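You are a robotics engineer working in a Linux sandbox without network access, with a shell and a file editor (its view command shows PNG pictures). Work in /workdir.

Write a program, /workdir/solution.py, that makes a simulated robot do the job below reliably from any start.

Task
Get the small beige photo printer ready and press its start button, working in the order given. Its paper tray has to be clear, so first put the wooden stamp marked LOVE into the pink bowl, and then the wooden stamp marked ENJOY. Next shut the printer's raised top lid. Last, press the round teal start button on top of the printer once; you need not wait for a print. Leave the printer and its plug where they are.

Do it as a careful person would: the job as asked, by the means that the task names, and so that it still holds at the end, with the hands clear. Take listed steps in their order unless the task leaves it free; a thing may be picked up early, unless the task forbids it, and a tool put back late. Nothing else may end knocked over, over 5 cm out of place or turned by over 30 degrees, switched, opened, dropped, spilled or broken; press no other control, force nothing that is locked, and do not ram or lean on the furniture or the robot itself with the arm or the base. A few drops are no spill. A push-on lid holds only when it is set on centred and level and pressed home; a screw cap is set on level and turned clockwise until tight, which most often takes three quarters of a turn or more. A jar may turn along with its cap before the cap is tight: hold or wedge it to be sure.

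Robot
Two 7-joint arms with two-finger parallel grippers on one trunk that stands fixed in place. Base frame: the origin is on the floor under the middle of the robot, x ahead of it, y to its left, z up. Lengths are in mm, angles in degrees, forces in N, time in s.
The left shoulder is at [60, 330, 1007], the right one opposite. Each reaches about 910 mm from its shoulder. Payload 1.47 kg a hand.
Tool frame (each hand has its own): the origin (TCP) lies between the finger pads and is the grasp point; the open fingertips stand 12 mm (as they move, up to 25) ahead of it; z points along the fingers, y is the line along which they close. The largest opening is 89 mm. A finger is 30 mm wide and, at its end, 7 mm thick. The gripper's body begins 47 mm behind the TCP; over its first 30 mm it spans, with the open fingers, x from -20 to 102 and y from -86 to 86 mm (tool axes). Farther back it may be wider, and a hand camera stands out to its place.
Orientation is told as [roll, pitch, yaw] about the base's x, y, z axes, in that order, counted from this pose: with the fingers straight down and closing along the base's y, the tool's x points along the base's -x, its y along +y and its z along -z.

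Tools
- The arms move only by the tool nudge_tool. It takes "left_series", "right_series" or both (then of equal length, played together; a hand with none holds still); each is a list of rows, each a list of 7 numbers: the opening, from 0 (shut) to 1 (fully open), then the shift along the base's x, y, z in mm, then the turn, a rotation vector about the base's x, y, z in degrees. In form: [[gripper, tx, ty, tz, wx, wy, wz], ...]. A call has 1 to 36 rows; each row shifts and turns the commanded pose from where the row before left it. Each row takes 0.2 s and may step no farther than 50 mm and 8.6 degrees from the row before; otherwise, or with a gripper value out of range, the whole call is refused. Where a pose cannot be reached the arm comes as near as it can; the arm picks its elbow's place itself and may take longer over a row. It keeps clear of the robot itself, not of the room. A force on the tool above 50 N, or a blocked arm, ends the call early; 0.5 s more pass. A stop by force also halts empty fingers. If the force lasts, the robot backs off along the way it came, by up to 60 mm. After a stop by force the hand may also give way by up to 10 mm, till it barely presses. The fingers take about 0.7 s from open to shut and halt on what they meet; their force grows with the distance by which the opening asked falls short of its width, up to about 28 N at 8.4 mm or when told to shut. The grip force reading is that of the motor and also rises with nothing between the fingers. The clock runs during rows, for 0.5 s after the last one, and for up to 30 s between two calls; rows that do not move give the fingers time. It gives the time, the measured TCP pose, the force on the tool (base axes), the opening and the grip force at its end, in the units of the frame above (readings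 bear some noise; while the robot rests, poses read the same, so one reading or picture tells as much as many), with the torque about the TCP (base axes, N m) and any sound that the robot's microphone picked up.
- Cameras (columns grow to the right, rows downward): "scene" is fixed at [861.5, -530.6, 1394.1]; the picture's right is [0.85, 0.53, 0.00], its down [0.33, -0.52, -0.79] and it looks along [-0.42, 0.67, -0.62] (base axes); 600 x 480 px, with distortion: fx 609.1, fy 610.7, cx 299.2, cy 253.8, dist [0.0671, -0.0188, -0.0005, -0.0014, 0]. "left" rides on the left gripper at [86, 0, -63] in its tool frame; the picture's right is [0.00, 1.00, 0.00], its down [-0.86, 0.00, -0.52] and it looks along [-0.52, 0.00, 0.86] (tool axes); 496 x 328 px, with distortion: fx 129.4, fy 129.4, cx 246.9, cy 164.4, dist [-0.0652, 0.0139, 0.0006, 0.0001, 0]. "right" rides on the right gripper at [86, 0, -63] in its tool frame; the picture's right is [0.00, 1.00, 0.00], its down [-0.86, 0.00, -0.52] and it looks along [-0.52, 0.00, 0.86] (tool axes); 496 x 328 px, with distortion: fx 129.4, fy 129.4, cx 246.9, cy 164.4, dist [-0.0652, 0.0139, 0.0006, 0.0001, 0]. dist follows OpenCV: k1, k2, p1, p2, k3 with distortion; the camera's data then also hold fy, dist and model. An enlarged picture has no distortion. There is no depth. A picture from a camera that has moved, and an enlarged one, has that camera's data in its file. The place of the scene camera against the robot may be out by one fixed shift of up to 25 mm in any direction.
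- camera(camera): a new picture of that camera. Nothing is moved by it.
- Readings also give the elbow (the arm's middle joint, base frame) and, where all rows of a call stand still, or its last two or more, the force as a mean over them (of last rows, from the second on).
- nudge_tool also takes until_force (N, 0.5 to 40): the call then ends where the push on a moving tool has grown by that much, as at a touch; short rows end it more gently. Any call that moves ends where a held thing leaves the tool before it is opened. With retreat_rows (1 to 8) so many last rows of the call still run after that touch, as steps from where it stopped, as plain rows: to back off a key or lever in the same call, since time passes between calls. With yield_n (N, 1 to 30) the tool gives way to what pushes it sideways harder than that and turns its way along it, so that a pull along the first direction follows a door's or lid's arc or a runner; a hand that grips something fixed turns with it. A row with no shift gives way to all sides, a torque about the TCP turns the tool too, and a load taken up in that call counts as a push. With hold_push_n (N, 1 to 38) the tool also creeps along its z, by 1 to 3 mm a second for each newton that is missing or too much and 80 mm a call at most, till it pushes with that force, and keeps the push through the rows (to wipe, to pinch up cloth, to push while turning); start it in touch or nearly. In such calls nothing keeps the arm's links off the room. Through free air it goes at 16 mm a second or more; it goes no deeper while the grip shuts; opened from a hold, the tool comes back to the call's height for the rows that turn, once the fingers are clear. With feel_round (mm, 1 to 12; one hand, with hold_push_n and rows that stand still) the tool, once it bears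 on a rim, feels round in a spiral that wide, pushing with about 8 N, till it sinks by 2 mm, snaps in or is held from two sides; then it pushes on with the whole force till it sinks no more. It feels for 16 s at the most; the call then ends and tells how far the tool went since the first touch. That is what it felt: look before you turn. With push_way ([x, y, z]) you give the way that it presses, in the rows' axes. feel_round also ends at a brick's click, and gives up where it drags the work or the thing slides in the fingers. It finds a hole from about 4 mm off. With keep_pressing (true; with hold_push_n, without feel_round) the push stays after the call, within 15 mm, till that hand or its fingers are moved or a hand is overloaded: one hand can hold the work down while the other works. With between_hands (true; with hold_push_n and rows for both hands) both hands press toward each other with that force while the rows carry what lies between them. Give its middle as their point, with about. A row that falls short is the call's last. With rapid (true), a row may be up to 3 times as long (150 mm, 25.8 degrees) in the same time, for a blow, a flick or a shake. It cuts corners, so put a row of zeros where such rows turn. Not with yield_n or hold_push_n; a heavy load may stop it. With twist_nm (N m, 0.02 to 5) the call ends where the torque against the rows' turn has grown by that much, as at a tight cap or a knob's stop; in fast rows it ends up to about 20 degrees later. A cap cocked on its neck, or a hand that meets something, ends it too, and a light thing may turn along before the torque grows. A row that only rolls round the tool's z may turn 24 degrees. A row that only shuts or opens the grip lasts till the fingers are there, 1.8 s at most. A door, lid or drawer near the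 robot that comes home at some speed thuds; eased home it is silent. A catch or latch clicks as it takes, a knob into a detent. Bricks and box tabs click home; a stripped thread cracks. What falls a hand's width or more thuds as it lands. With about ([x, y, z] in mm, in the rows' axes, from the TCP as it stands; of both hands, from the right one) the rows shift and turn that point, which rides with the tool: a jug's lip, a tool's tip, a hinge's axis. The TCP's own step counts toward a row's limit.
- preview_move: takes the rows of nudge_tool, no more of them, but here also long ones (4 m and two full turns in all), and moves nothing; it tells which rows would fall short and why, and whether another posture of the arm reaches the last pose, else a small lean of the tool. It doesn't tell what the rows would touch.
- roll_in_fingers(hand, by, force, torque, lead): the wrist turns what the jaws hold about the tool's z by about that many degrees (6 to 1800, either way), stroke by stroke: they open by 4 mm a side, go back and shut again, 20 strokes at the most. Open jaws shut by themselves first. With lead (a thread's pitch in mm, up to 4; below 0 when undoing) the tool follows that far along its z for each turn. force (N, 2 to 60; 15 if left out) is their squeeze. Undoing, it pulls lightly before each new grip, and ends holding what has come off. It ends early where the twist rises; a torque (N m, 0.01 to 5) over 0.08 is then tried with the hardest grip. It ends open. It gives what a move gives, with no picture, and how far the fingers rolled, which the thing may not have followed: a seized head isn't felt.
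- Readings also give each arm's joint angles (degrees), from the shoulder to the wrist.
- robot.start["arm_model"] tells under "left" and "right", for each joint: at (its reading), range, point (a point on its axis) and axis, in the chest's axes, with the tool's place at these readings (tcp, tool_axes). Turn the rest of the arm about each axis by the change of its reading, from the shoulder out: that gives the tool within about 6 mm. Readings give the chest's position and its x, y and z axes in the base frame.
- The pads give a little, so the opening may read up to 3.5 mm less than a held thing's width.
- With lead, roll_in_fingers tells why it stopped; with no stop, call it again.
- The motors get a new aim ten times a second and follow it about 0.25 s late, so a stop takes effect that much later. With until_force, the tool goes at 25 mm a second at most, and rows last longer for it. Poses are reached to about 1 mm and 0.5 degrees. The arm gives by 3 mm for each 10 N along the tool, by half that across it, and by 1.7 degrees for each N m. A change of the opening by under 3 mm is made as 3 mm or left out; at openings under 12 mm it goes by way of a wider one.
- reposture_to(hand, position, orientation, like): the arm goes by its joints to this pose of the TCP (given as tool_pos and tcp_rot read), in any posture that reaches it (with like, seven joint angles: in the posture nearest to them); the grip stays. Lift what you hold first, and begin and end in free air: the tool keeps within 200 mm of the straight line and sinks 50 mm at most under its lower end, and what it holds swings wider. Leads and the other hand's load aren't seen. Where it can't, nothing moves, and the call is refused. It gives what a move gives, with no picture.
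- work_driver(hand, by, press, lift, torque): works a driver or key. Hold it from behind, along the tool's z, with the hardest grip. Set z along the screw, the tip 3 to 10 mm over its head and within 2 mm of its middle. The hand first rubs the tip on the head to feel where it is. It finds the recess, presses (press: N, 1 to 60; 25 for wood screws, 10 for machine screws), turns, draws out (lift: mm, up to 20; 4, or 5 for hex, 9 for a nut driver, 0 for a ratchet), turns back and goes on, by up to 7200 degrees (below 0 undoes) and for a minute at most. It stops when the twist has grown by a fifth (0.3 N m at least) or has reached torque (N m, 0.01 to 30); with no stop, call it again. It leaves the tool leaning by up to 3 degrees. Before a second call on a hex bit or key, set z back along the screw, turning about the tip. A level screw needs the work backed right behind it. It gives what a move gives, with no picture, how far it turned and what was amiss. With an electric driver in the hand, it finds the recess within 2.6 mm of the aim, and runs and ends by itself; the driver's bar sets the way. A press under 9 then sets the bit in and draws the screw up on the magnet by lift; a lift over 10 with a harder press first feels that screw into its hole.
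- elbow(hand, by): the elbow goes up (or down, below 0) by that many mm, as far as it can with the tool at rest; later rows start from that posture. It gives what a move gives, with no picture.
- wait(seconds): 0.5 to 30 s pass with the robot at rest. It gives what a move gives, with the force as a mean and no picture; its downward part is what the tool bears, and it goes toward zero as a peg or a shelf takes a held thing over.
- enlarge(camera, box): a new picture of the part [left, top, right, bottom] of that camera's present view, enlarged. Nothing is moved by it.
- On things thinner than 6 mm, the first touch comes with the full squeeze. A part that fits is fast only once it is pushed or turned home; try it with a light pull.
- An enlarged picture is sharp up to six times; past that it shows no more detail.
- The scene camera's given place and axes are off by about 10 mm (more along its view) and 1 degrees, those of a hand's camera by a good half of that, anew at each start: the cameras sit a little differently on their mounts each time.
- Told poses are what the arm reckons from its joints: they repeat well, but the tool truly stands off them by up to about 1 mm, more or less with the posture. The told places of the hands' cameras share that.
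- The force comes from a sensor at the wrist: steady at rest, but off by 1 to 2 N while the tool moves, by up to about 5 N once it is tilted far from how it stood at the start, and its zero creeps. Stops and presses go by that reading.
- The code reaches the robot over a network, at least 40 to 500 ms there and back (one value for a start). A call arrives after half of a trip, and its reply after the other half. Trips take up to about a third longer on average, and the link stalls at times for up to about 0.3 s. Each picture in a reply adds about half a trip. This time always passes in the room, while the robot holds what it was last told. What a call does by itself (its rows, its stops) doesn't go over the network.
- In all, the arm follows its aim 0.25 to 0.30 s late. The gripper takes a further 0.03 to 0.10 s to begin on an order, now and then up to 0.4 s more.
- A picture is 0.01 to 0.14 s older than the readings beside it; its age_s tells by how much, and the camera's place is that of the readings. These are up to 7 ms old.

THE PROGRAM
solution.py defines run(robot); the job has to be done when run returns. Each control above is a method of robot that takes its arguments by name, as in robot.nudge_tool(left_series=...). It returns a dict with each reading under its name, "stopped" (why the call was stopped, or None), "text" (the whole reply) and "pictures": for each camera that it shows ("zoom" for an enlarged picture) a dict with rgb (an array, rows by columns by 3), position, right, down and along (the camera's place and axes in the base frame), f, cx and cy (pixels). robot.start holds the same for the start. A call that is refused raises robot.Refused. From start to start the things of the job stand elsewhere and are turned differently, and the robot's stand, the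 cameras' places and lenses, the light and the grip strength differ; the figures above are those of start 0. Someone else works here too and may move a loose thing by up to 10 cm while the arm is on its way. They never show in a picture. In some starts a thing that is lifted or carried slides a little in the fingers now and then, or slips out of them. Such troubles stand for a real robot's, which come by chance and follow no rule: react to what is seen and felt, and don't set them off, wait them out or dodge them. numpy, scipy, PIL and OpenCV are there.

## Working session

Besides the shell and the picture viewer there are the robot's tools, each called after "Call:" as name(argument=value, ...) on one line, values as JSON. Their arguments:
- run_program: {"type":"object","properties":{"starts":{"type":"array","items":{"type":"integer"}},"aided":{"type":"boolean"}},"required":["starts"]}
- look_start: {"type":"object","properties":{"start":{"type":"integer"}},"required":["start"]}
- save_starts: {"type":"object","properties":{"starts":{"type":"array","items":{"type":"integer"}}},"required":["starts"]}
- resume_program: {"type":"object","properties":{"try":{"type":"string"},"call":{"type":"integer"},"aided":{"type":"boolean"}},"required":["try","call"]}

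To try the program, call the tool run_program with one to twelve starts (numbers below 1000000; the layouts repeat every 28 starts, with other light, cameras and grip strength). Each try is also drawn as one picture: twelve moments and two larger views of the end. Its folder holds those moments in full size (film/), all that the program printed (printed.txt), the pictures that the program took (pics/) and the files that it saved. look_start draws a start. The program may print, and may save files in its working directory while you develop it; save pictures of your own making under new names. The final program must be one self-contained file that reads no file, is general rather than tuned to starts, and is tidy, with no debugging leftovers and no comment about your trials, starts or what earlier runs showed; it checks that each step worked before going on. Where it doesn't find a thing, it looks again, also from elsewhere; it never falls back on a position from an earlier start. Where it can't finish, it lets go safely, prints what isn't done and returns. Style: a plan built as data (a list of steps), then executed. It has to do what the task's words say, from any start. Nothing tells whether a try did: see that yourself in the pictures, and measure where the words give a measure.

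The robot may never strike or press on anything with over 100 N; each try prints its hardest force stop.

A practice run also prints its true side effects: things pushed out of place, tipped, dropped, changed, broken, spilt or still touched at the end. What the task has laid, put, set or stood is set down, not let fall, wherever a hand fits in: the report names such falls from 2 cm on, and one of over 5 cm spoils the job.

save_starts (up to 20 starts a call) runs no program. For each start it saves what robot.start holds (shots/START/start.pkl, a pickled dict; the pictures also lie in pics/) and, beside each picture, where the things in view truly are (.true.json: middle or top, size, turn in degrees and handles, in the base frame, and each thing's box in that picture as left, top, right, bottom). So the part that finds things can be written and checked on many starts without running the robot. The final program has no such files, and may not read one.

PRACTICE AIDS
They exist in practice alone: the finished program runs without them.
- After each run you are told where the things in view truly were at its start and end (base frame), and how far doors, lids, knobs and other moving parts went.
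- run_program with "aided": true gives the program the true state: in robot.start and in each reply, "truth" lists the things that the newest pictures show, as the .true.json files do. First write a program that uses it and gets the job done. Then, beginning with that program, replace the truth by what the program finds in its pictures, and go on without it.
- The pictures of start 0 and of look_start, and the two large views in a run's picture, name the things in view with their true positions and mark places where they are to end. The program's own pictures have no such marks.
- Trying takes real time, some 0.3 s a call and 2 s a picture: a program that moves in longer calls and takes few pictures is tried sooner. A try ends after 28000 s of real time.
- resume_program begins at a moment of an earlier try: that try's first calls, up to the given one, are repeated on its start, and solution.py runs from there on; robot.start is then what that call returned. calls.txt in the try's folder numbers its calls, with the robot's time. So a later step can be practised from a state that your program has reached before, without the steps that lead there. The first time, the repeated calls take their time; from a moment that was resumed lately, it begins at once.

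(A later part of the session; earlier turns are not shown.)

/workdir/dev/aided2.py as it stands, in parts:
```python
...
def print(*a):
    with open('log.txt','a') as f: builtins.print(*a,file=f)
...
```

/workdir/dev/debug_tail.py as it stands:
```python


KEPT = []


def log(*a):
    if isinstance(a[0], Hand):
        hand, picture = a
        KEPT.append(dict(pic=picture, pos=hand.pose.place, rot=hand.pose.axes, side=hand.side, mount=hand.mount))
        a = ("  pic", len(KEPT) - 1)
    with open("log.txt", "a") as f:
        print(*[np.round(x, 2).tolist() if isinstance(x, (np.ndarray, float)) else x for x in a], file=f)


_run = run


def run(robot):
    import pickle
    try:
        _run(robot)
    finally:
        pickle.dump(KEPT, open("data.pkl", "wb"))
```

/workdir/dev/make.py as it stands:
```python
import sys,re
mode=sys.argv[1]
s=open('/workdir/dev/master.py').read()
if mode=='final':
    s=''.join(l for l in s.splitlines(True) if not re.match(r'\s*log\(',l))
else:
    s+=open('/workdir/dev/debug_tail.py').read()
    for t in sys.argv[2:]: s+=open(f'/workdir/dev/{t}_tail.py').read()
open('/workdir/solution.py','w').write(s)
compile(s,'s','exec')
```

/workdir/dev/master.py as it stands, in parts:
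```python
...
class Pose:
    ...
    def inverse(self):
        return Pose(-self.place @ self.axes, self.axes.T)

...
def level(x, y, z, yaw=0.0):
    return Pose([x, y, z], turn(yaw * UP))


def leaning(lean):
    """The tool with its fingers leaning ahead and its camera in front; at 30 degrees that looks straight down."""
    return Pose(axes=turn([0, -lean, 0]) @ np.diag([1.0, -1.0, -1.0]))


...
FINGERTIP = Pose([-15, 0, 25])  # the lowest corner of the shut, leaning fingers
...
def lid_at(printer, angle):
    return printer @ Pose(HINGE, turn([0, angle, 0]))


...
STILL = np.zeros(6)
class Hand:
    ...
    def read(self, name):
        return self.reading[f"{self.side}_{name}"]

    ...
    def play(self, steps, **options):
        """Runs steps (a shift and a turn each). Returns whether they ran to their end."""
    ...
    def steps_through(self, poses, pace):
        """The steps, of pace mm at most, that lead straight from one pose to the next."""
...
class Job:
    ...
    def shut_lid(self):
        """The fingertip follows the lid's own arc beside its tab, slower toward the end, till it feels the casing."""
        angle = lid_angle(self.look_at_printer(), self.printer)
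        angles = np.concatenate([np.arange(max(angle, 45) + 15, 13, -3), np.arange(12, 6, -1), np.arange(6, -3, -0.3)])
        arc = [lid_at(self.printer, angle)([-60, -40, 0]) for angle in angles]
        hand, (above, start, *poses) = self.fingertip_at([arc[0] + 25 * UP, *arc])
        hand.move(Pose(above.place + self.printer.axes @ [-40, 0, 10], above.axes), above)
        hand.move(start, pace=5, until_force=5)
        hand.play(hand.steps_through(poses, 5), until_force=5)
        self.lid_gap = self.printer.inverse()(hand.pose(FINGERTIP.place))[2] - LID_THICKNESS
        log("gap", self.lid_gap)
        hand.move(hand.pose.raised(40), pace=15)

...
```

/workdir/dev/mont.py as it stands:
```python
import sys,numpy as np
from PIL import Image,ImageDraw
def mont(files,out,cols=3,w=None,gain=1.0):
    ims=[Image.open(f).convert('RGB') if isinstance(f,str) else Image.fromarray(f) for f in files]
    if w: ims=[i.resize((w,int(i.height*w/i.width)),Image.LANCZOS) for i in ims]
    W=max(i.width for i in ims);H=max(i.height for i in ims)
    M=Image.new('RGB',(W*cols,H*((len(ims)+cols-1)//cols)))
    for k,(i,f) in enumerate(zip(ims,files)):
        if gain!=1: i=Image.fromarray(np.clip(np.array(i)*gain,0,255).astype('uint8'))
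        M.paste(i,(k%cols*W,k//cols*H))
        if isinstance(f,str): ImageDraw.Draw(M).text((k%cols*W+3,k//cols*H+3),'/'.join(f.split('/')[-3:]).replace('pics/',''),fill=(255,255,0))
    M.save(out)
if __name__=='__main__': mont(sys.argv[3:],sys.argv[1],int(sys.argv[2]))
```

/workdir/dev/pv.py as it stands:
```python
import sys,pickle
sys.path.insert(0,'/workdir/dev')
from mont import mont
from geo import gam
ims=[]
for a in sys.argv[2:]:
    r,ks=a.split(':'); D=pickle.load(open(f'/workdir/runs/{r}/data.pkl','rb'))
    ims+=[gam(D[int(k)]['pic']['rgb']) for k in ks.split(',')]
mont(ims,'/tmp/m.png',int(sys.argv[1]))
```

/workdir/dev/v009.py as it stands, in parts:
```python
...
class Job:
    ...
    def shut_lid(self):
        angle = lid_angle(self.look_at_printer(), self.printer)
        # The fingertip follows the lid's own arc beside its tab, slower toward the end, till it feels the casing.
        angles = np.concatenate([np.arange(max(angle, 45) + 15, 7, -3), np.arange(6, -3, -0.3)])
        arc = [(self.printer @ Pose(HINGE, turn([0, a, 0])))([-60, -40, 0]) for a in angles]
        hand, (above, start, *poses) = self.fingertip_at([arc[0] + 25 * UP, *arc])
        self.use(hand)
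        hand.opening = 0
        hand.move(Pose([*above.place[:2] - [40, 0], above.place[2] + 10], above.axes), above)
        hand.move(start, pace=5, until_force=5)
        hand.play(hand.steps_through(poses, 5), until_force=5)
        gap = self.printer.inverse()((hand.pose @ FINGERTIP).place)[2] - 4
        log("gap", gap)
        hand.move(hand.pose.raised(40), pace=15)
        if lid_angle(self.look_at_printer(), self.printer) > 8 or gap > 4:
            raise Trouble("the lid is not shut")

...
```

Call:
run_program(starts=[34,35,36,37,38,39,40,41,42,43,44,45])

```text
start 34: the program ran to its end; ended at 141 s after 69 calls; force stops 0; side effects: none; picture: runs/010_start34/film.png
truly, at the start (base frame, mm): love stamp middle [590.0, -80.0, 799.0], turned -90.0 degrees; pink bead bowl middle [573.0, 337.0, 780.0], turned 72.0 degrees; enjoy stamp middle [645.0, -80.0, 799.0], turned -90.0 degrees; printer lid middle [789.0, -80.0, 859.0], turned to 44.7 degrees (shut 0.0, open 100.0); print key middle [726.0, -142.0, 831.0], slid to -0.0 (shut 0.0, open 3.0)
truly, at the end (base frame, mm): love stamp middle [562.0, 328.0, 784.0], turned -49.0 degrees; pink bead bowl middle [573.0, 336.0, 780.0], turned 72.0 degrees; enjoy stamp middle [586.0, 348.0, 795.0], turned -50.0 degrees; printer lid middle [777.0, -80.0, 832.0], turned to -0.0 degrees (shut 0.0, open 100.0); print key middle [726.0, -142.0, 831.0], slid to -0.0 (shut 0.0, open 3.0)
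truly, parts that move: printer lid turns from 0 (shut) to 100 (open) degrees: 44.7 at the start, -0 to 44.7 on the way, -0 at the end; print key slides from 0 (shut) to 3 (open) mm: -0 at the start, -0 to 3 on the way, -0 at the end; pink page turns from 0 (shut) to 186 (open) degrees: 10.6 at the start, 10.6 to 10.6 on the way, 10.6 at the end; teal page turns from 0 (shut) to 182 (open) degrees: 6.8 at the start, 6.8 to 6.8 on the way, 6.8 at the end; gold dotted page turns from 0 (shut) to 178 (open) degrees: 3.2 at the start, 3.2 to 3.2 on the way, 3.2 at the end; album cover turns from 0 (shut) to 194 (open) degrees: 139.3 at the start, 139.3 to 139.3 on the way, 139.3 at the end; lamp button slides from 0 (shut) to 4 (open) mm: -0 at the start, -0 to -0 on the way, -0 at the end
Done.

start 35: the program ran to its end; ended at 141 s after 70 calls; force stops 0; side effects: none; picture: runs/010_start35/film.png
truly, at the start (base frame, mm): love stamp middle [640.0, -30.0, 799.0], turned -90.0 degrees; pink bead bowl middle [550.0, 329.0, 780.0], turned 136.0 degrees; enjoy stamp middle [695.0, -30.0, 799.0], turned -90.0 degrees; printer lid middle [839.0, -30.0, 859.0], turned to 44.7 degrees (shut 0.0, open 100.0); print key middle [776.0, -92.0, 831.0], slid to -0.0 (shut 0.0, open 3.0)
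truly, at the end (base frame, mm): love stamp middle [536.0, 331.0, 784.0], turned -100.0 degrees; pink bead bowl middle [550.0, 329.0, 780.0], turned 136.0 degrees; enjoy stamp middle [566.0, 326.0, 794.0], turned -100.0 degrees; printer lid middle [827.0, -30.0, 832.0], turned to -0.0 degrees (shut 0.0, open 100.0); print key middle [776.0, -92.0, 831.0], slid to -0.0 (shut 0.0, open 3.0)
truly, parts that move: printer lid turns from 0 (shut) to 100 (open) degrees: 44.7 at the start, -0 to 44.7 on the way, -0 at the end; print key slides from 0 (shut) to 3 (open) mm: -0 at the start, -0 to 3 on the way, -0 at the end; pink page turns from 0 (shut) to 186 (open) degrees: 10.6 at the start, 10.6 to 10.6 on the way, 10.6 at the end; teal page turns from 0 (shut) to 182 (open) degrees: 6.8 at the start, 6.8 to 6.8 on the way, 6.8 at the end; gold dotted page turns from 0 (shut) to 178 (open) degrees: 3.2 at the start, 3.2 to 3.2 on the way, 3.2 at the end; album cover turns from 0 (shut) to 194 (open) degrees: 139.3 at the start, 139.3 to 139.3 on the way, 139.3 at the end
Done.

start 36: the program ran to its end; ended at 132 s after 71 calls; force stops 0; side effects: none; picture: runs/010_start36/film.png
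truly, at the start (base frame, mm): love stamp middle [640.0, -80.0, 799.0], turned -90.0 degrees; pink bead bowl middle [596.0, 185.0, 780.0], turned 113.0 degrees; enjoy stamp middle [695.0, -80.0, 799.0], turned -90.0 degrees; printer lid middle [839.0, -80.0, 859.0], turned to 44.7 degrees (shut 0.0, open 100.0); print key middle [776.0, -142.0, 831.0], slid to -0.0 (shut 0.0, open 3.0)
truly, at the end (base frame, mm): love stamp middle [587.0, 190.0, 784.0], turned -117.0 degrees; pink bead bowl middle [600.0, 183.0, 780.0], turned 112.0 degrees; enjoy stamp middle [616.0, 176.0, 794.0], turned -117.0 degrees; printer lid middle [827.0, -80.0, 832.0], turned to -0.0 degrees (shut 0.0, open 100.0); print key middle [776.0, -142.0, 831.0], slid to -0.0 (shut 0.0, open 3.0)
truly, parts that move: printer lid turns from 0 (shut) to 100 (open) degrees: 44.7 at the start, -0 to 44.7 on the way, -0 at the end; print key slides from 0 (shut) to 3 (open) mm: -0 at the start, -0 to 3 on the way, -0 at the end; pink page turns from 0 (shut) to 186 (open) degrees: 10.6 at the start, 10.6 to 10.6 on the way, 10.6 at the end; teal page turns from 0 (shut) to 182 (open) degrees: 6.8 at the start, 6.8 to 6.8 on the way, 6.8 at the end; gold dotted page turns from 0 (shut) to 178 (open) degrees: 3.2 at the start, 3.2 to 3.2 on the way, 3.2 at the end; album cover turns from 0 (shut) to 194 (open) degrees: 139.3 at the start, 139.3 to 139.3 on the way, 139.3 at the end
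Done.

start 37: the program ran to its end; ended at 151 s after 70 calls; force stops 0; side effects: none; picture: runs/010_start37/film.png
truly, at the start (base frame, mm): love stamp middle [590.0, -130.0, 799.0], turned -90.0 degrees; pink bead bowl middle [529.0, 57.0, 780.0], turned 124.0 degrees; enjoy stamp middle [645.0, -130.0, 799.0], turned -90.0 degrees; printer lid middle [789.0, -130.0, 859.0], turned to 44.7 degrees (shut 0.0, open 100.0); print key middle [726.0, -192.0, 831.0], slid to -0.0 (shut 0.0, open 3.0); photo printer middle [698.0, -130.0, 794.0], turned -90.0 degrees
truly, at the end (base frame, mm): love stamp middle [529.0, 70.0, 784.0], turned 178.0 degrees; pink bead bowl middle [528.0, 55.0, 780.0], turned 122.0 degrees; enjoy stamp middle [528.0, 38.0, 794.0], turned 177.0 degrees; printer lid middle [777.0, -130.0, 832.0], turned to -0.0 degrees (shut 0.0, open 100.0); print key middle [726.0, -192.0, 831.0], slid to -0.0 (shut 0.0, open 3.0)
truly, parts that move: printer lid turns from 0 (shut) to 100 (open) degrees: 44.7 at the start, -0 to 44.7 on the way, -0 at the end; print key slides from 0 (shut) to 3 (open) mm: -0 at the start, -0 to 3 on the way, -0 at the end; album cover turns from 0 (shut) to 194 (open) degrees: 139.3 at the start, 139.3 to 139.3 on the way, 139.3 at the end; pink page turns from 0 (shut) to 186 (open) degrees: 10.6 at the start, 10.6 to 10.6 on the way, 10.6 at the end; teal page turns from 0 (shut) to 182 (open) degrees: 6.8 at the start, 6.8 to 6.8 on the way, 6.8 at the end; gold dotted page turns from 0 (shut) to 178 (open) degrees: 3.2 at the start, 3.2 to 3.2 on the way, 3.2 at the end
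Done.

start 38: the program ran to its end; ended at 192 s after 81 calls; force stops 0; side effects: none; picture: runs/010_start38/film.png
truly, at the start (base frame, mm): love stamp middle [640.0, -80.0, 799.0], turned -90.0 degrees; pink bead bowl middle [538.0, 126.0, 780.0], turned 27.0 degrees; enjoy stamp middle [695.0, -80.0, 799.0], turned -90.0 degrees; printer lid middle [839.0, -80.0, 859.0], turned to 44.7 degrees (shut 0.0, open 100.0); print key middle [776.0, -142.0, 831.0], slid to -0.0 (shut 0.0, open 3.0)
truly, at the end (base frame, mm): love stamp middle [527.0, 123.0, 784.0], turned -74.0 degrees; pink bead bowl middle [542.0, 127.0, 780.0], turned 26.0 degrees; enjoy stamp middle [558.0, 131.0, 794.0], turned -75.0 degrees; printer lid middle [827.0, -80.0, 832.0], turned to -0.0 degrees (shut 0.0, open 100.0); print key middle [776.0, -142.0, 831.0], slid to -0.0 (shut 0.0, open 3.0)
truly, parts that move: printer lid turns from 0 (shut) to 100 (open) degrees: 44.7 at the start, -0 to 44.7 on the way, -0 at the end; print key slides from 0 (shut) to 3 (open) mm: -0 at the start, -0 to 3 on the way, -0 at the end; pink page turns from 0 (shut) to 186 (open) degrees: 10.6 at the start, 10.6 to 10.6 on the way, 10.6 at the end; teal page turns from 0 (shut) to 182 (open) degrees: 6.8 at the start, 6.8 to 6.8 on the way, 6.8 at the end; gold dotted page turns from 0 (shut) to 178 (open) degrees: 3.2 at the start, 3.2 to 3.2 on the way, 3.2 at the end; album cover turns from 0 (shut) to 194 (open) degrees: 139.3 at the start, 139.3 to 139.3 on the way, 139.3 at the end
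Trying to put the stamp ENJOY into the bowl: the stamp ENJOY is gone from where it was.
Done.

start 39: the program ran to its end; ended at 148 s after 82 calls; force stops 0; side effects: none; picture: runs/010_start39/film.png
truly, at the start (base frame, mm): love stamp middle [590.0, -30.0, 799.0], turned -90.0 degrees; pink bead bowl middle [562.0, 143.0, 780.0], turned 85.0 degrees; enjoy stamp middle [645.0, -30.0, 799.0], turned -90.0 degrees; printer lid middle [789.0, -30.0, 859.0], turned to 44.7 degrees (shut 0.0, open 100.0); print key middle [726.0, -92.0, 831.0], slid to -0.0 (shut 0.0, open 3.0); photo printer middle [699.0, -30.0, 794.0], turned -90.0 degrees
truly, at the end (base frame, mm): love stamp middle [553.0, 133.0, 784.0], turned -42.0 degrees; pink bead bowl middle [563.0, 144.0, 780.0], turned 84.0 degrees; enjoy stamp middle [574.0, 156.0, 793.0], turned -42.0 degrees; printer lid middle [777.0, -30.0, 832.0], turned to -0.0 degrees (shut 0.0, open 100.0); print key middle [726.0, -92.0, 831.0], slid to -0.0 (shut 0.0, open 3.0)
truly, parts that move: printer lid turns from 0 (shut) to 100 (open) degrees: 44.7 at the start, -0 to 44.7 on the way, -0 at the end; print key slides from 0 (shut) to 3 (open) mm: -0 at the start, -0 to 3 on the way, -0 at the end; pink page turns from 0 (shut) to 186 (open) degrees: 10.6 at the start, 10.6 to 10.6 on the way, 10.6 at the end; teal page turns from 0 (shut) to 182 (open) degrees: 6.8 at the start, 6.8 to 6.8 on the way, 6.8 at the end; gold dotted page turns from 0 (shut) to 178 (open) degrees: 3.2 at the start, 3.2 to 3.2 on the way, 3.2 at the end; album cover turns from 0 (shut) to 194 (open) degrees: 139.3 at the start, 139.3 to 139.3 on the way, 139.3 at the end
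Trying to put the stamp ENJOY into the bowl: the stamp slipped out of the fingers.
Done.

start 40: the program ran to its end; ended at 137 s after 73 calls; force stops 0; side effects: none; picture: runs/010_start40/film.png
truly, at the start (base frame, mm): love stamp middle [640.0, -80.0, 799.0], turned -90.0 degrees; pink bead bowl middle [664.0, 90.0, 780.0], turned -4.0 degrees; enjoy stamp middle [695.0, -80.0, 799.0], turned -90.0 degrees; printer lid middle [839.0, -80.0, 859.0], turned to 44.7 degrees (shut 0.0, open 100.0); print key middle [776.0, -142.0, 831.0], slid to -0.0 (shut 0.0, open 3.0)
truly, at the end (base frame, mm): love stamp middle [650.0, 84.0, 784.0], turned -72.0 degrees; pink bead bowl middle [664.0, 89.0, 780.0], turned -5.0 degrees; enjoy stamp middle [680.0, 94.0, 795.0], turned -72.0 degrees; printer lid middle [827.0, -80.0, 832.0], turned to -0.0 degrees (shut 0.0, open 100.0); print key middle [776.0, -142.0, 831.0], slid to -0.0 (shut 0.0, open 3.0)
truly, parts that move: printer lid turns from 0 (shut) to 100 (open) degrees: 44.7 at the start, -0 to 44.7 on the way, -0 at the end; print key slides from 0 (shut) to 3 (open) mm: -0 at the start, -0 to 3 on the way, -0 at the end; pink page turns from 0 (shut) to 186 (open) degrees: 10.6 at the start, 10.6 to 10.6 on the way, 10.6 at the end; teal page turns from 0 (shut) to 182 (open) degrees: 6.8 at the start, 6.8 to 6.8 on the way, 6.8 at the end; gold dotted page turns from 0 (shut) to 178 (open) degrees: 3.2 at the start, 3.2 to 3.2 on the way, 3.2 at the end; album cover turns from 0 (shut) to 194 (open) degrees: 139.3 at the start, 139.3 to 139.3 on the way, 139.3 at the end
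Done.

start 41: the program ran to its end; ended at 133 s after 73 calls; force stops 0; side effects: none; picture: runs/010_start41/film.png
truly, at the start (base frame, mm): love stamp middle [640.0, -80.0, 799.0], turned -90.0 degrees; pink bead bowl middle [601.0, 305.0, 780.0], turned 89.0 degrees; enjoy stamp middle [695.0, -80.0, 799.0], turned -90.0 degrees; printer lid middle [839.0, -80.0, 859.0], turned to 44.7 degrees (shut 0.0, open 100.0); print key middle [776.0, -142.0, 831.0], slid to -0.0 (shut 0.0, open 3.0)
truly, at the end (base frame, mm): love stamp middle [593.0, 296.0, 784.0], turned -42.0 degrees; pink bead bowl middle [603.0, 308.0, 780.0], turned 90.0 degrees; enjoy stamp middle [614.0, 320.0, 794.0], turned -41.0 degrees; printer lid middle [827.0, -80.0, 832.0], turned to -0.0 degrees (shut 0.0, open 100.0); print key middle [776.0, -142.0, 831.0], slid to -0.0 (shut 0.0, open 3.0)
truly, parts that move: printer lid turns from 0 (shut) to 100 (open) degrees: 44.7 at the start, -0 to 44.7 on the way, -0 at the end; print key slides from 0 (shut) to 3 (open) mm: -0 at the start, -0 to 3 on the way, -0 at the end; pink page turns from 0 (shut) to 186 (open) degrees: 10.6 at the start, 10.6 to 10.6 on the way, 10.6 at the end; teal page turns from 0 (shut) to 182 (open) degrees: 6.8 at the start, 6.8 to 6.8 on the way, 6.8 at the end; gold dotted page turns from 0 (shut) to 178 (open) degrees: 3.2 at the start, 3.2 to 3.2 on the way, 3.2 at the end; album cover turns from 0 (shut) to 194 (open) degrees: 139.3 at the start, 139.3 to 139.3 on the way, 139.3 at the end
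Done.

start 42: the program ran to its end; ended at 142 s after 74 calls; force stops 0; side effects: none; picture: runs/010_start42/film.png
truly, at the start (base frame, mm): love stamp middle [640.0, -80.0, 799.0], turned -90.0 degrees; pink bead bowl middle [512.0, 186.0, 780.0], turned -127.0 degrees; enjoy stamp middle [695.0, -80.0, 799.0], turned -90.0 degrees; printer lid middle [839.0, -80.0, 859.0], turned to 44.7 degrees (shut 0.0, open 100.0); print key middle [776.0, -142.0, 831.0], slid to -0.0 (shut 0.0, open 3.0)
truly, at the end (base frame, mm): love stamp middle [499.0, 185.0, 784.0], turned -88.0 degrees; pink bead bowl middle [513.0, 185.0, 780.0], turned -127.0 degrees; enjoy stamp middle [529.0, 186.0, 795.0], turned -88.0 degrees; printer lid middle [827.0, -80.0, 832.0], turned to -0.0 degrees (shut 0.0, open 100.0); print key middle [776.0, -142.0, 831.0], slid to -0.0 (shut 0.0, open 3.0)
truly, parts that move: printer lid turns from 0 (shut) to 100 (open) degrees: 44.7 at the start, -0 to 44.7 on the way, -0 at the end; print key slides from 0 (shut) to 3 (open) mm: -0 at the start, -0 to 3 on the way, -0 at the end; pink page turns from 0 (shut) to 186 (open) degrees: 10.6 at the start, 10.6 to 10.6 on the way, 10.6 at the end; teal page turns from 0 (shut) to 182 (open) degrees: 6.8 at the start, 6.8 to 6.8 on the way, 6.8 at the end; gold dotted page turns from 0 (shut) to 178 (open) degrees: 3.2 at the start, 3.2 to 3.2 on the way, 3.2 at the end; album cover turns from 0 (shut) to 194 (open) degrees: 139.3 at the start, 139.3 to 139.3 on the way, 139.3 at the end
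Done.

start 43: the program ran to its end; ended at 136 s after 73 calls; force stops 0; side effects: none; picture: runs/010_start43/film.png
truly, at the start (base frame, mm): love stamp middle [640.0, -130.0, 799.0], turned -90.0 degrees; pink bead bowl middle [647.0, 220.0, 780.0], turned 126.0 degrees; enjoy stamp middle [695.0, -130.0, 799.0], turned -90.0 degrees; printer lid middle [839.0, -130.0, 859.0], turned to 44.7 degrees (shut 0.0, open 100.0); print key middle [776.0, -192.0, 831.0], slid to -0.0 (shut 0.0, open 3.0)
truly, at the end (base frame, mm): love stamp middle [635.0, 223.0, 784.0], turned -111.0 degrees; pink bead bowl middle [649.0, 218.0, 780.0], turned 125.0 degrees; enjoy stamp middle [664.0, 212.0, 794.0], turned -110.0 degrees; printer lid middle [827.0, -130.0, 832.0], turned to -0.0 degrees (shut 0.0, open 100.0); print key middle [776.0, -192.0, 831.0], slid to -0.0 (shut 0.0, open 3.0)
truly, parts that move: printer lid turns from 0 (shut) to 100 (open) degrees: 44.7 at the start, -0 to 44.7 on the way, -0 at the end; print key slides from 0 (shut) to 3 (open) mm: -0 at the start, -0 to 3 on the way, -0 at the end; pink page turns from 0 (shut) to 186 (open) degrees: 10.6 at the start, 10.6 to 10.6 on the way, 10.6 at the end; teal page turns from 0 (shut) to 182 (open) degrees: 6.8 at the start, 6.8 to 6.8 on the way, 6.8 at the end; gold dotted page turns from 0 (shut) to 178 (open) degrees: 3.2 at the start, 3.2 to 3.2 on the way, 3.2 at the end; album cover turns from 0 (shut) to 194 (open) degrees: 139.3 at the start, 139.3 to 139.3 on the way, 139.3 at the end; lamp button slides from 0 (shut) to 4 (open) mm: -0 at the start, -0 to -0 on the way, -0 at the end
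Done.

start 44: the program ran to its end; ended at 142 s after 70 calls; force stops 0; side effects: none; picture: runs/010_start44/film.png
truly, at the start (base frame, mm): love stamp middle [640.0, -80.0, 799.0], turned -90.0 degrees; pink bead bowl middle [498.0, 27.0, 780.0], turned 9.0 degrees; enjoy stamp middle [695.0, -80.0, 799.0], turned -90.0 degrees; printer lid middle [839.0, -80.0, 859.0], turned to 44.7 degrees (shut 0.0, open 100.0); print key middle [776.0, -142.0, 831.0], slid to -0.0 (shut 0.0, open 3.0)
truly, at the end (base frame, mm): love stamp middle [486.0, 25.0, 784.0], turned -86.0 degrees; pink bead bowl middle [501.0, 26.0, 780.0], turned 7.0 degrees; enjoy stamp middle [517.0, 27.0, 794.0], turned -87.0 degrees; printer lid middle [827.0, -80.0, 832.0], turned to -0.0 degrees (shut 0.0, open 100.0); print key middle [776.0, -142.0, 831.0], slid to -0.0 (shut 0.0, open 3.0)
truly, parts that move: printer lid turns from 0 (shut) to 100 (open) degrees: 44.7 at the start, -0 to 44.7 on the way, -0 at the end; print key slides from 0 (shut) to 3 (open) mm: -0 at the start, -0 to 3 on the way, -0 at the end; pink page turns from 0 (shut) to 186 (open) degrees: 10.6 at the start, 10.6 to 10.6 on the way, 10.6 at the end; teal page turns from 0 (shut) to 182 (open) degrees: 6.8 at the start, 6.8 to 6.8 on the way, 6.8 at the end; gold dotted page turns from 0 (shut) to 178 (open) degrees: 3.2 at the start, 3.2 to 3.2 on the way, 3.2 at the end; album cover turns from 0 (shut) to 194 (open) degrees: 139.3 at the start, 139.3 to 139.3 on the way, 139.3 at the end
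Done.

start 45: the program ran to its end; ended at 157 s after 73 calls; force stops 0; side effects: none; picture: runs/010_start45/film.png
truly, at the start (base frame, mm): love stamp middle [640.0, -30.0, 799.0], turned -90.0 degrees; pink bead bowl middle [601.0, 320.0, 780.0], turned 82.0 degrees; enjoy stamp middle [695.0, -30.0, 799.0], turned -90.0 degrees; printer lid middle [839.0, -30.0, 859.0], turned to 44.7 degrees (shut 0.0, open 100.0); print key middle [776.0, -92.0, 831.0], slid to -0.0 (shut 0.0, open 3.0)
truly, at the end (base frame, mm): love stamp middle [590.0, 321.0, 784.0], turned -101.0 degrees; pink bead bowl middle [605.0, 319.0, 780.0], turned 82.0 degrees; enjoy stamp middle [622.0, 315.0, 794.0], turned -100.0 degrees; printer lid middle [827.0, -30.0, 832.0], turned to -0.0 degrees (shut 0.0, open 100.0); print key middle [776.0, -92.0, 831.0], slid to -0.0 (shut 0.0, open 3.0)
truly, parts that move: printer lid turns from 0 (shut) to 100 (open) degrees: 44.7 at the start, -0 to 44.7 on the way, -0 at the end; print key slides from 0 (shut) to 3 (open) mm: -0 at the start, -0 to 3 on the way, -0 at the end; pink page turns from 0 (shut) to 186 (open) degrees: 10.6 at the start, 10.6 to 10.6 on the way, 10.6 at the end; teal page turns from 0 (shut) to 182 (open) degrees: 6.8 at the start, 6.8 to 6.8 on the way, 6.8 at the end; gold dotted page turns from 0 (shut) to 178 (open) degrees: 3.2 at the start, 3.2 to 3.2 on the way, 3.2 at the end; album cover turns from 0 (shut) to 194 (open) degrees: 139.3 at the start, 139.3 to 139.3 on the way, 139.3 at the end
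Done.
```

```bash
cd /workdir
sed -n '/== put the stamp ENJOY/,/== shut/p' runs/010_start38/log.txt | cut -c1-200 | head -40; echo; sed -n '/== put the stamp ENJOY/,/== shut/p' runs/010_start39/log.txt | cut -c1-260 | head -36; grep -c thud runs/010*/log.txt | tr '\n' ' '
```

```text
== put the stamp ENJOY into the bowl
  at left 75.1 [637.7, -81.3, 931.0] [0.4, 0.0, -0.2] 88.8  []
  pic 11
flat ENJOY [695.55, -80.33, 798.08] 0.08 0.98
  at left 78.8 [683.0, -79.5, 858.1] [0.3, 0.3, -0.4] 80.0  []
  pic 12
flat ENJOY [695.14, -80.34, 797.67] 0.01 0.98
  at left 83.0 [682.2, -80.8, 818.2] [0.2, 0.1, -0.4] 80.0  []
  pic 13
flat ENJOY [664.61, -78.2, 798.49] -6.79 0.71
tilted ENJOY [664.16, -79.3, 799.91] -4.52 [0.08, 0.08, 0.99] 0.71
TROUBLE the stamp ENJOY is gone from where it was
  at left 89.2 [682.0, -81.4, 909.7] [0.4, 0.3, -0.4] 80.0  []
  at left 92.5 [497.5, 113.8, 890.3] [0.4, -0.3, -0.7] 88.8  []
  pic 14
bowl [538.22, 125.3] 0.2 1.0
flat ENJOY [534.78, 116.69, 780.09] -162.31 0.54
tilted ENJOY [543.04, 124.72, 809.41] -161.61 [-0.58, -0.25, 0.78] 0.64
filling 2065 [-12.88, -0.67, 0.0]
== put the stamp ENJOY into the bowl
  at left 97.1 [637.3, -80.9, 930.4] [0.2, 0.3, -0.5] 88.8  []
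  pic 15
flat ENJOY [664.72, -77.88, 797.88] -7.47 0.97
  at left 100.7 [651.7, -75.8, 859.1] [0.2, 0.1, -0.7] 80.0  []
  pic 16
flat ENJOY [664.37, -78.19, 797.66] -7.33 0.98
  at left 104.8 [651.5, -77.3, 817.5] [0.4, 0.3, -0.7] 80.0  []
  pic 17
flat ENJOY [663.74, -78.04, 797.58] -7.39 0.98
  at left 107.9 [651.6, -77.3, 818.0] [0.3, 0.3, -0.5] 58.0  []
  at left 109.9 [651.3, -76.8, 854.2] [0.5, 0.4, -1.0] 58.0  []
  at left 112.8 [486.6, 109.0, 854.9] [0.5, 0.1, -0.5] 58.0  []
  pic 18
bowl [537.81, 125.37] 0.15 0.78
flat ENJOY [499.16, 111.69, 835.01] 16.79 0.99
held [0.34, 1.9, 0.28]
  at left 116.4 [557.4, 131.7, 859.1] [0.0, 0.3, -0.6] 58.0  []
  pic 19
bowl [538.08, 125.36] 0.11 0.71
flat ENJOY [554.73, 131.06, 835.13] 16.83 0.99

== put the stamp ENJOY into the bowl
  at left 55.0 [588.9, -31.5, 933.4] [0.4, -1.1, -0.2] 88.8  []
  pic 10
flat ENJOY [645.35, -30.81, 800.04] 0.02 0.98
  at left 57.4 [632.4, -31.0, 859.7] [1.0, -1.2, 0.1] 79.9  []
  pic 11
flat ENJOY [645.16, -30.6, 799.54] 0.06 0.99
  at left 60.5 [632.1, -30.5, 819.7] [0.5, -1.2, -0.2] 79.9  []
  pic 12
flat ENJOY [645.12, -30.52, 799.74] -0.06 0.98
  at left 62.7 [632.0, -30.8, 820.0] [0.7, -1.3, -0.2] 58.1  []
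  at left 64.4 [631.8, -30.6, 857.4] [0.5, -1.1, -0.7] 22.4 stopped in row 5 (left hand): the held thing left the tool; the commanded pose is now the measured one []
TROUBLE the stamp slipped out of the fingers
  at left 66.0 [631.7, -30.0, 910.7] [0.3, -1.6, -0.5] 0.0  []
  at left 69.5 [534.8, 109.3, 893.2] [0.4, 0.3, -0.3] 88.8  []
  pic 13
bowl [562.71, 141.51] 0.21 1.0
flat ENJOY [556.19, 138.1, 763.12] -129.98 0.58
tilted ENJOY [552.97, 129.52, 811.33] -129.59 [0.53, 0.49, 0.69] 0.63
filling 1985 [-14.82, 0.34, 0.0]
== put the stamp ENJOY into the bowl
  at left 73.1 [602.1, -30.7, 933.9] [0.4, -1.3, -0.3] 88.8  []
  pic 14
flat ENJOY [646.64, -29.76, 799.71] 0.11 0.98
  at left 75.6 [633.3, -30.7, 859.5] [0.2, -1.7, -0.3] 79.9  []
  pic 15
flat ENJOY [646.63, -29.72, 799.6] 0.07 0.99
  at left 78.7 [633.7, -29.1, 820.5] [0.3, -1.1, -0.3] 79.9  []
  pic 16
flat ENJOY [646.43, -29.41, 799.94] 0.06 0.98
  at left 80.9 [634.1, -29.5, 819.8] [0.3, -1.5, -0.6] 58.1  []
  at left 82.5 [633.7, -29.2, 858.1] [0.3, -0.9, -0.5] 58.1  []
  at left 85.0 [526.6, 100.0, 856.6] [0.2, 0.5, -0.5] 58.1  []
  pic 17
bowl [561.87, 140.9] 0.15 0.72
flat ENJOY [535.71, 110.24, 834.56] 49.4 0.98
runs/010_start34/log.txt:1 runs/010_start35/log.txt:1 runs/010_start36/log.txt:1 runs/010_start37/log.txt:1 runs/010_start38/log.txt:1 runs/010_start39/log.txt:0 runs/010_start40/log.txt:0 runs/010_start41/log.txt:1 runs/010_start42/log.txt:1 runs/010_start43/log.txt:1 runs/010_start44/log.txt:1 runs/010_start45/log.txt:1 
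```

```bash
cd /workdir && python3 dev/pv.py 3 010_start38:12,13,15 010_start39:12,13,14; grep -E "thud|^gap" runs/010_start3[4-7]/log.txt | cut -c1-150; sed -n '/== press/,$p' runs/010_start34/log.txt
```

```text
runs/010_start34/log.txt:  at right 112.7 [755.5, -119.0, 860.8] [0.7, -0.8, -0.9] 0.0  ['heard: thud']
runs/010_start34/log.txt:gap 0.64
runs/010_start35/log.txt:  at right 111.5 [803.1, -70.7, 862.0] [-0.5, -0.5, 1.3] 0.0  ['heard: thud']
runs/010_start35/log.txt:gap 0.84
runs/010_start36/log.txt:  at right 106.4 [808.9, -119.5, 862.0] [0.2, 0.0, 0.1] 0.0  ['heard: thud']
runs/010_start36/log.txt:gap 0.53
runs/010_start37/log.txt:  at right 119.8 [756.2, -169.3, 861.9] [0.2, 0.4, 0.1] 0.0  ['heard: thud']
runs/010_start37/log.txt:gap 0.56
== press the start button
  at right 121.7 [682.5, -141.1, 892.3] [0.8, -1.0, -1.2] 88.7  []
  pic 19
button [0.51, -1.56] 0.81
  at right 123.4 [725.6, -142.1, 885.7] [0.7, -1.2, -1.1] 0.0  []
  at right 125.3 [726.0, -141.6, 863.7] [0.8, -0.9, -1.1] 0.0  []
  at right 126.7 [725.9, -141.6, 862.9] [0.7, -0.9, -1.2] 0.0  []
  at right 128.0 [726.1, -141.9, 861.8] [0.8, -0.9, -1.1] 0.0  []
  at right 129.4 [726.2, -141.6, 860.7] [0.8, -1.0, -0.2] 0.0  []
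  at right 130.8 [726.0, -141.7, 859.6] [0.9, -0.9, 0.4] 0.0  []
  at right 132.1 [726.2, -141.6, 858.8] [1.1, -0.8, 1.0] 0.0  ['heard: click']
  at right 133.5 [726.0, -141.7, 858.3] [0.7, -1.2, 2.3] 0.0  []
  at right 134.8 [726.0, -141.7, 858.2] [-0.5, -1.6, 4.2] 0.0  []
  at right 136.4 [726.3, -142.6, 883.0] [0.6, -1.1, -1.1] 0.0  []
== take the hands clear
  at right 140.5 [380.0, -380.0, 1077.4] [1.1, -1.1, -0.7] 0.0  []
```

View /tmp/m.png

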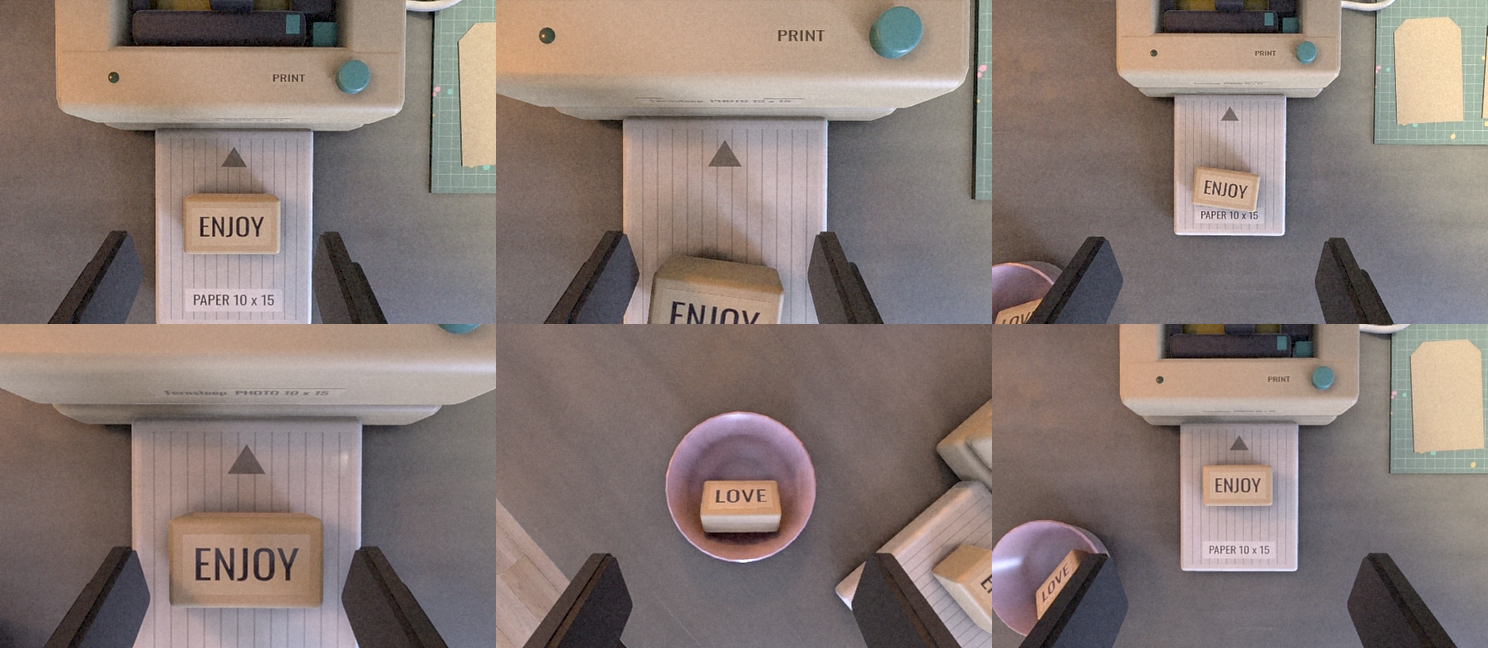

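```bash
cd /workdir && grep -n "" runs/010_start36/calls.txt | sed -n 50,60p; sed -n '/== shut/,/== press/p' runs/010_start36/log.txt
cat > dev/lid_tail.py <<'EOF'


def run(robot):
    class R:
        Refused = robot.Refused
        start = dict(robot.start, **{"chest position": [0, 0, 1007]})
        nudge_tool = staticmethod(robot.nudge_tool)
    hand = Hand(R, "right")
    hand.opening = 0
    printer = level(776, -80, 829)
    for a in [50, 40, 30, 25, 20, 17, 14, 12, 10, 9, 8, 7, 6, 5, 4, 3, 2, 1]:
        pose = level(*lid_at(printer, a)([-60, -40, 0])) @ leaning(30) @ FINGERTIP.inverse()
        hand.play(hand.steps_through([pose], 0.6 if a < 20 else 2) + [STILL] * 2)
        print(a, np.round(hand.pose.place[2], 1), hand.read("ft_force")[2], [l for l in hand.reading["text"].split("\n") if "heard" in l], end="; ")
EOF
python3 dev/make.py debug lid
```

```text
50:50 94.0 s enlarge
51:51 94.5 s enlarge
52:52 96.5 s nudge_tool
53:53 98.5 s nudge_tool
54:54 106.4 s nudge_tool
55:55 109.6 s nudge_tool
56:56 111.0 s nudge_tool
57:57 112.8 s nudge_tool
58:58 112.9 s enlarge
59:59 114.6 s nudge_tool
60:60 114.7 s enlarge
== shut the printer's lid
  at left 90.1 [380.9, 379.8, 1076.6] [0.0, 0.2, -0.2] 88.8  []
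  at right 93.9 [722.4, -78.7, 961.5] [0.2, 0.0, -0.3] 88.8  []
  pic 17
mount [0.22, 1.85, -6.62, -0.11, -0.04, -0.8] 0.97
  pic 18
printer [777.52, -79.8, 828.22, 0.25] 0.97
lid [8.0, 43.0]
  at right 96.5 [838.0, -120.1, 936.7] [-0.1, 0.3, 0.0] 0.0  []
  at right 98.5 [838.1, -119.9, 911.4] [0.2, 0.5, 0.0] 0.0  []
  at right 106.4 [808.9, -119.5, 862.0] [0.2, 0.0, 0.1] 0.0  ['heard: thud']
  at right 109.6 [808.8, -119.4, 861.9] [0.0, 0.0, 1.0] 0.0 stopped in row 13 (right hand): the force on the tool changed by as much as was asked; the commanded pose now lies on the row's line, as far []
gap 0.53
  at right 111.0 [808.2, -119.1, 901.7] [-0.1, 0.2, 0.0] 0.0  []
  at right 112.8 [725.4, -80.4, 962.5] [0.3, -0.1, 0.0] 88.8  []
  pic 19
printer [777.38, -79.94, 827.87, 0.15] 0.97
lid 0
== press the start button
```

Call:
resume_program(try="010_start36", call=53)

```text
start 36: the program ran to its end; ended at 130 s after 18 calls; force stops 0; side effects: printer lid is still touched; picture: runs/011_start36/film.png
truly, at the start (base frame, mm): love stamp middle [640.0, -80.0, 799.0], turned -90.0 degrees; pink bead bowl middle [596.0, 185.0, 780.0], turned 113.0 degrees; enjoy stamp middle [695.0, -80.0, 799.0], turned -90.0 degrees; printer lid middle [839.0, -80.0, 859.0], turned to 44.7 degrees (shut 0.0, open 100.0); print key middle [776.0, -142.0, 831.0], slid to -0.0 (shut 0.0, open 3.0)
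truly, at the end (base frame, mm): love stamp middle [587.0, 190.0, 784.0], turned -117.0 degrees; pink bead bowl middle [600.0, 183.0, 780.0], turned 112.0 degrees; enjoy stamp middle [616.0, 176.0, 794.0], turned -117.0 degrees; printer lid middle [827.0, -80.0, 832.0], turned to -0.0 degrees (shut 0.0, open 100.0); print key middle [776.0, -142.0, 831.0], slid to -0.0 (shut 0.0, open 3.0); ink ribbon cassette middle [829.0, -80.0, 814.0], turned -90.0 degrees; photo printer middle [749.0, -80.0, 794.0], turned -90.0 degrees; photo printer cord middle [872.0, -206.0, 781.0]; photo printer plug middle [950.0, -180.0, 781.0], turned -90.0 degrees; blank chipboard tag middle [788.0, -290.0, 764.0], turned -87.0 degrees; lid middle [996.0, -240.0, 856.0], turned -112.0 degrees; white paint bottle middle [996.0, -240.0, 810.0], turned -112.0 degrees; journal card middle [937.0, 101.0, 848.0], turned -86.0 degrees; lid middle [1012.0, -286.0, 856.0], turned -80.0 degrees; teal paint bottle middle [1012.0, -286.0, 810.0], turned -80.0 degrees; lid middle [990.0, -332.0, 856.0], turned -59.0 degrees
truly, parts that move: printer lid turns from 0 (shut) to 100 (open) degrees: 44.7 at the start, -0 to 44.7 on the way, -0 at the end; print key slides from 0 (shut) to 3 (open) mm: -0 at the start, -0 to -0 on the way, -0 at the end; pink page turns from 0 (shut) to 186 (open) degrees: 10.6 at the start, 10.6 to 10.6 on the way, 10.6 at the end; teal page turns from 0 (shut) to 182 (open) degrees: 6.8 at the start, 6.8 to 6.8 on the way, 6.8 at the end; gold dotted page turns from 0 (shut) to 178 (open) degrees: 3.2 at the start, 3.2 to 3.2 on the way, 3.2 at the end; album cover turns from 0 (shut) to 194 (open) degrees: 139.3 at the start, 139.3 to 139.3 on the way, 139.3 at the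 end
50 906.5 0.1 []; 40 898.2 0.2 []; 30 890.5 -0.1 []; 25 884.9 0.1 []; 20 881.4 -0.1 []; 17 877.1 0.3 []; 14 875.3 0.2 []; 12 872.4 -0.1 []; 10 870.3 -0.1 []; 9 869.4 0.1 []; 8 869.2 -0.1 []; 7 866.9 0.1 []; 6 867.1 0.0 []; 5 864.9 -0.1 []; 4 864.5 -0.2 []; 3 863.4 0.3 []; 2 862.2 0.3 ['heard: thud']; 1 861.8 1.9 [];
```

```bash
cd /workdir
python3 - <<'EOF'
p='/workdir/dev/master.py'; s=open(p).read()
s=s.replace("np.concatenate([np.arange(max(angle, 45) + 15, 13, -3), np.arange(12, 6, -1), np.arange(6, -3, -0.3)])","np.concatenate([np.arange(max(angle, 45) + 15, 7, -3), np.arange(6, -3, -0.3)])")
open(p,'w').write(s)
EOF
python3 dev/make.py debug drop
```

```text
(no output)
```

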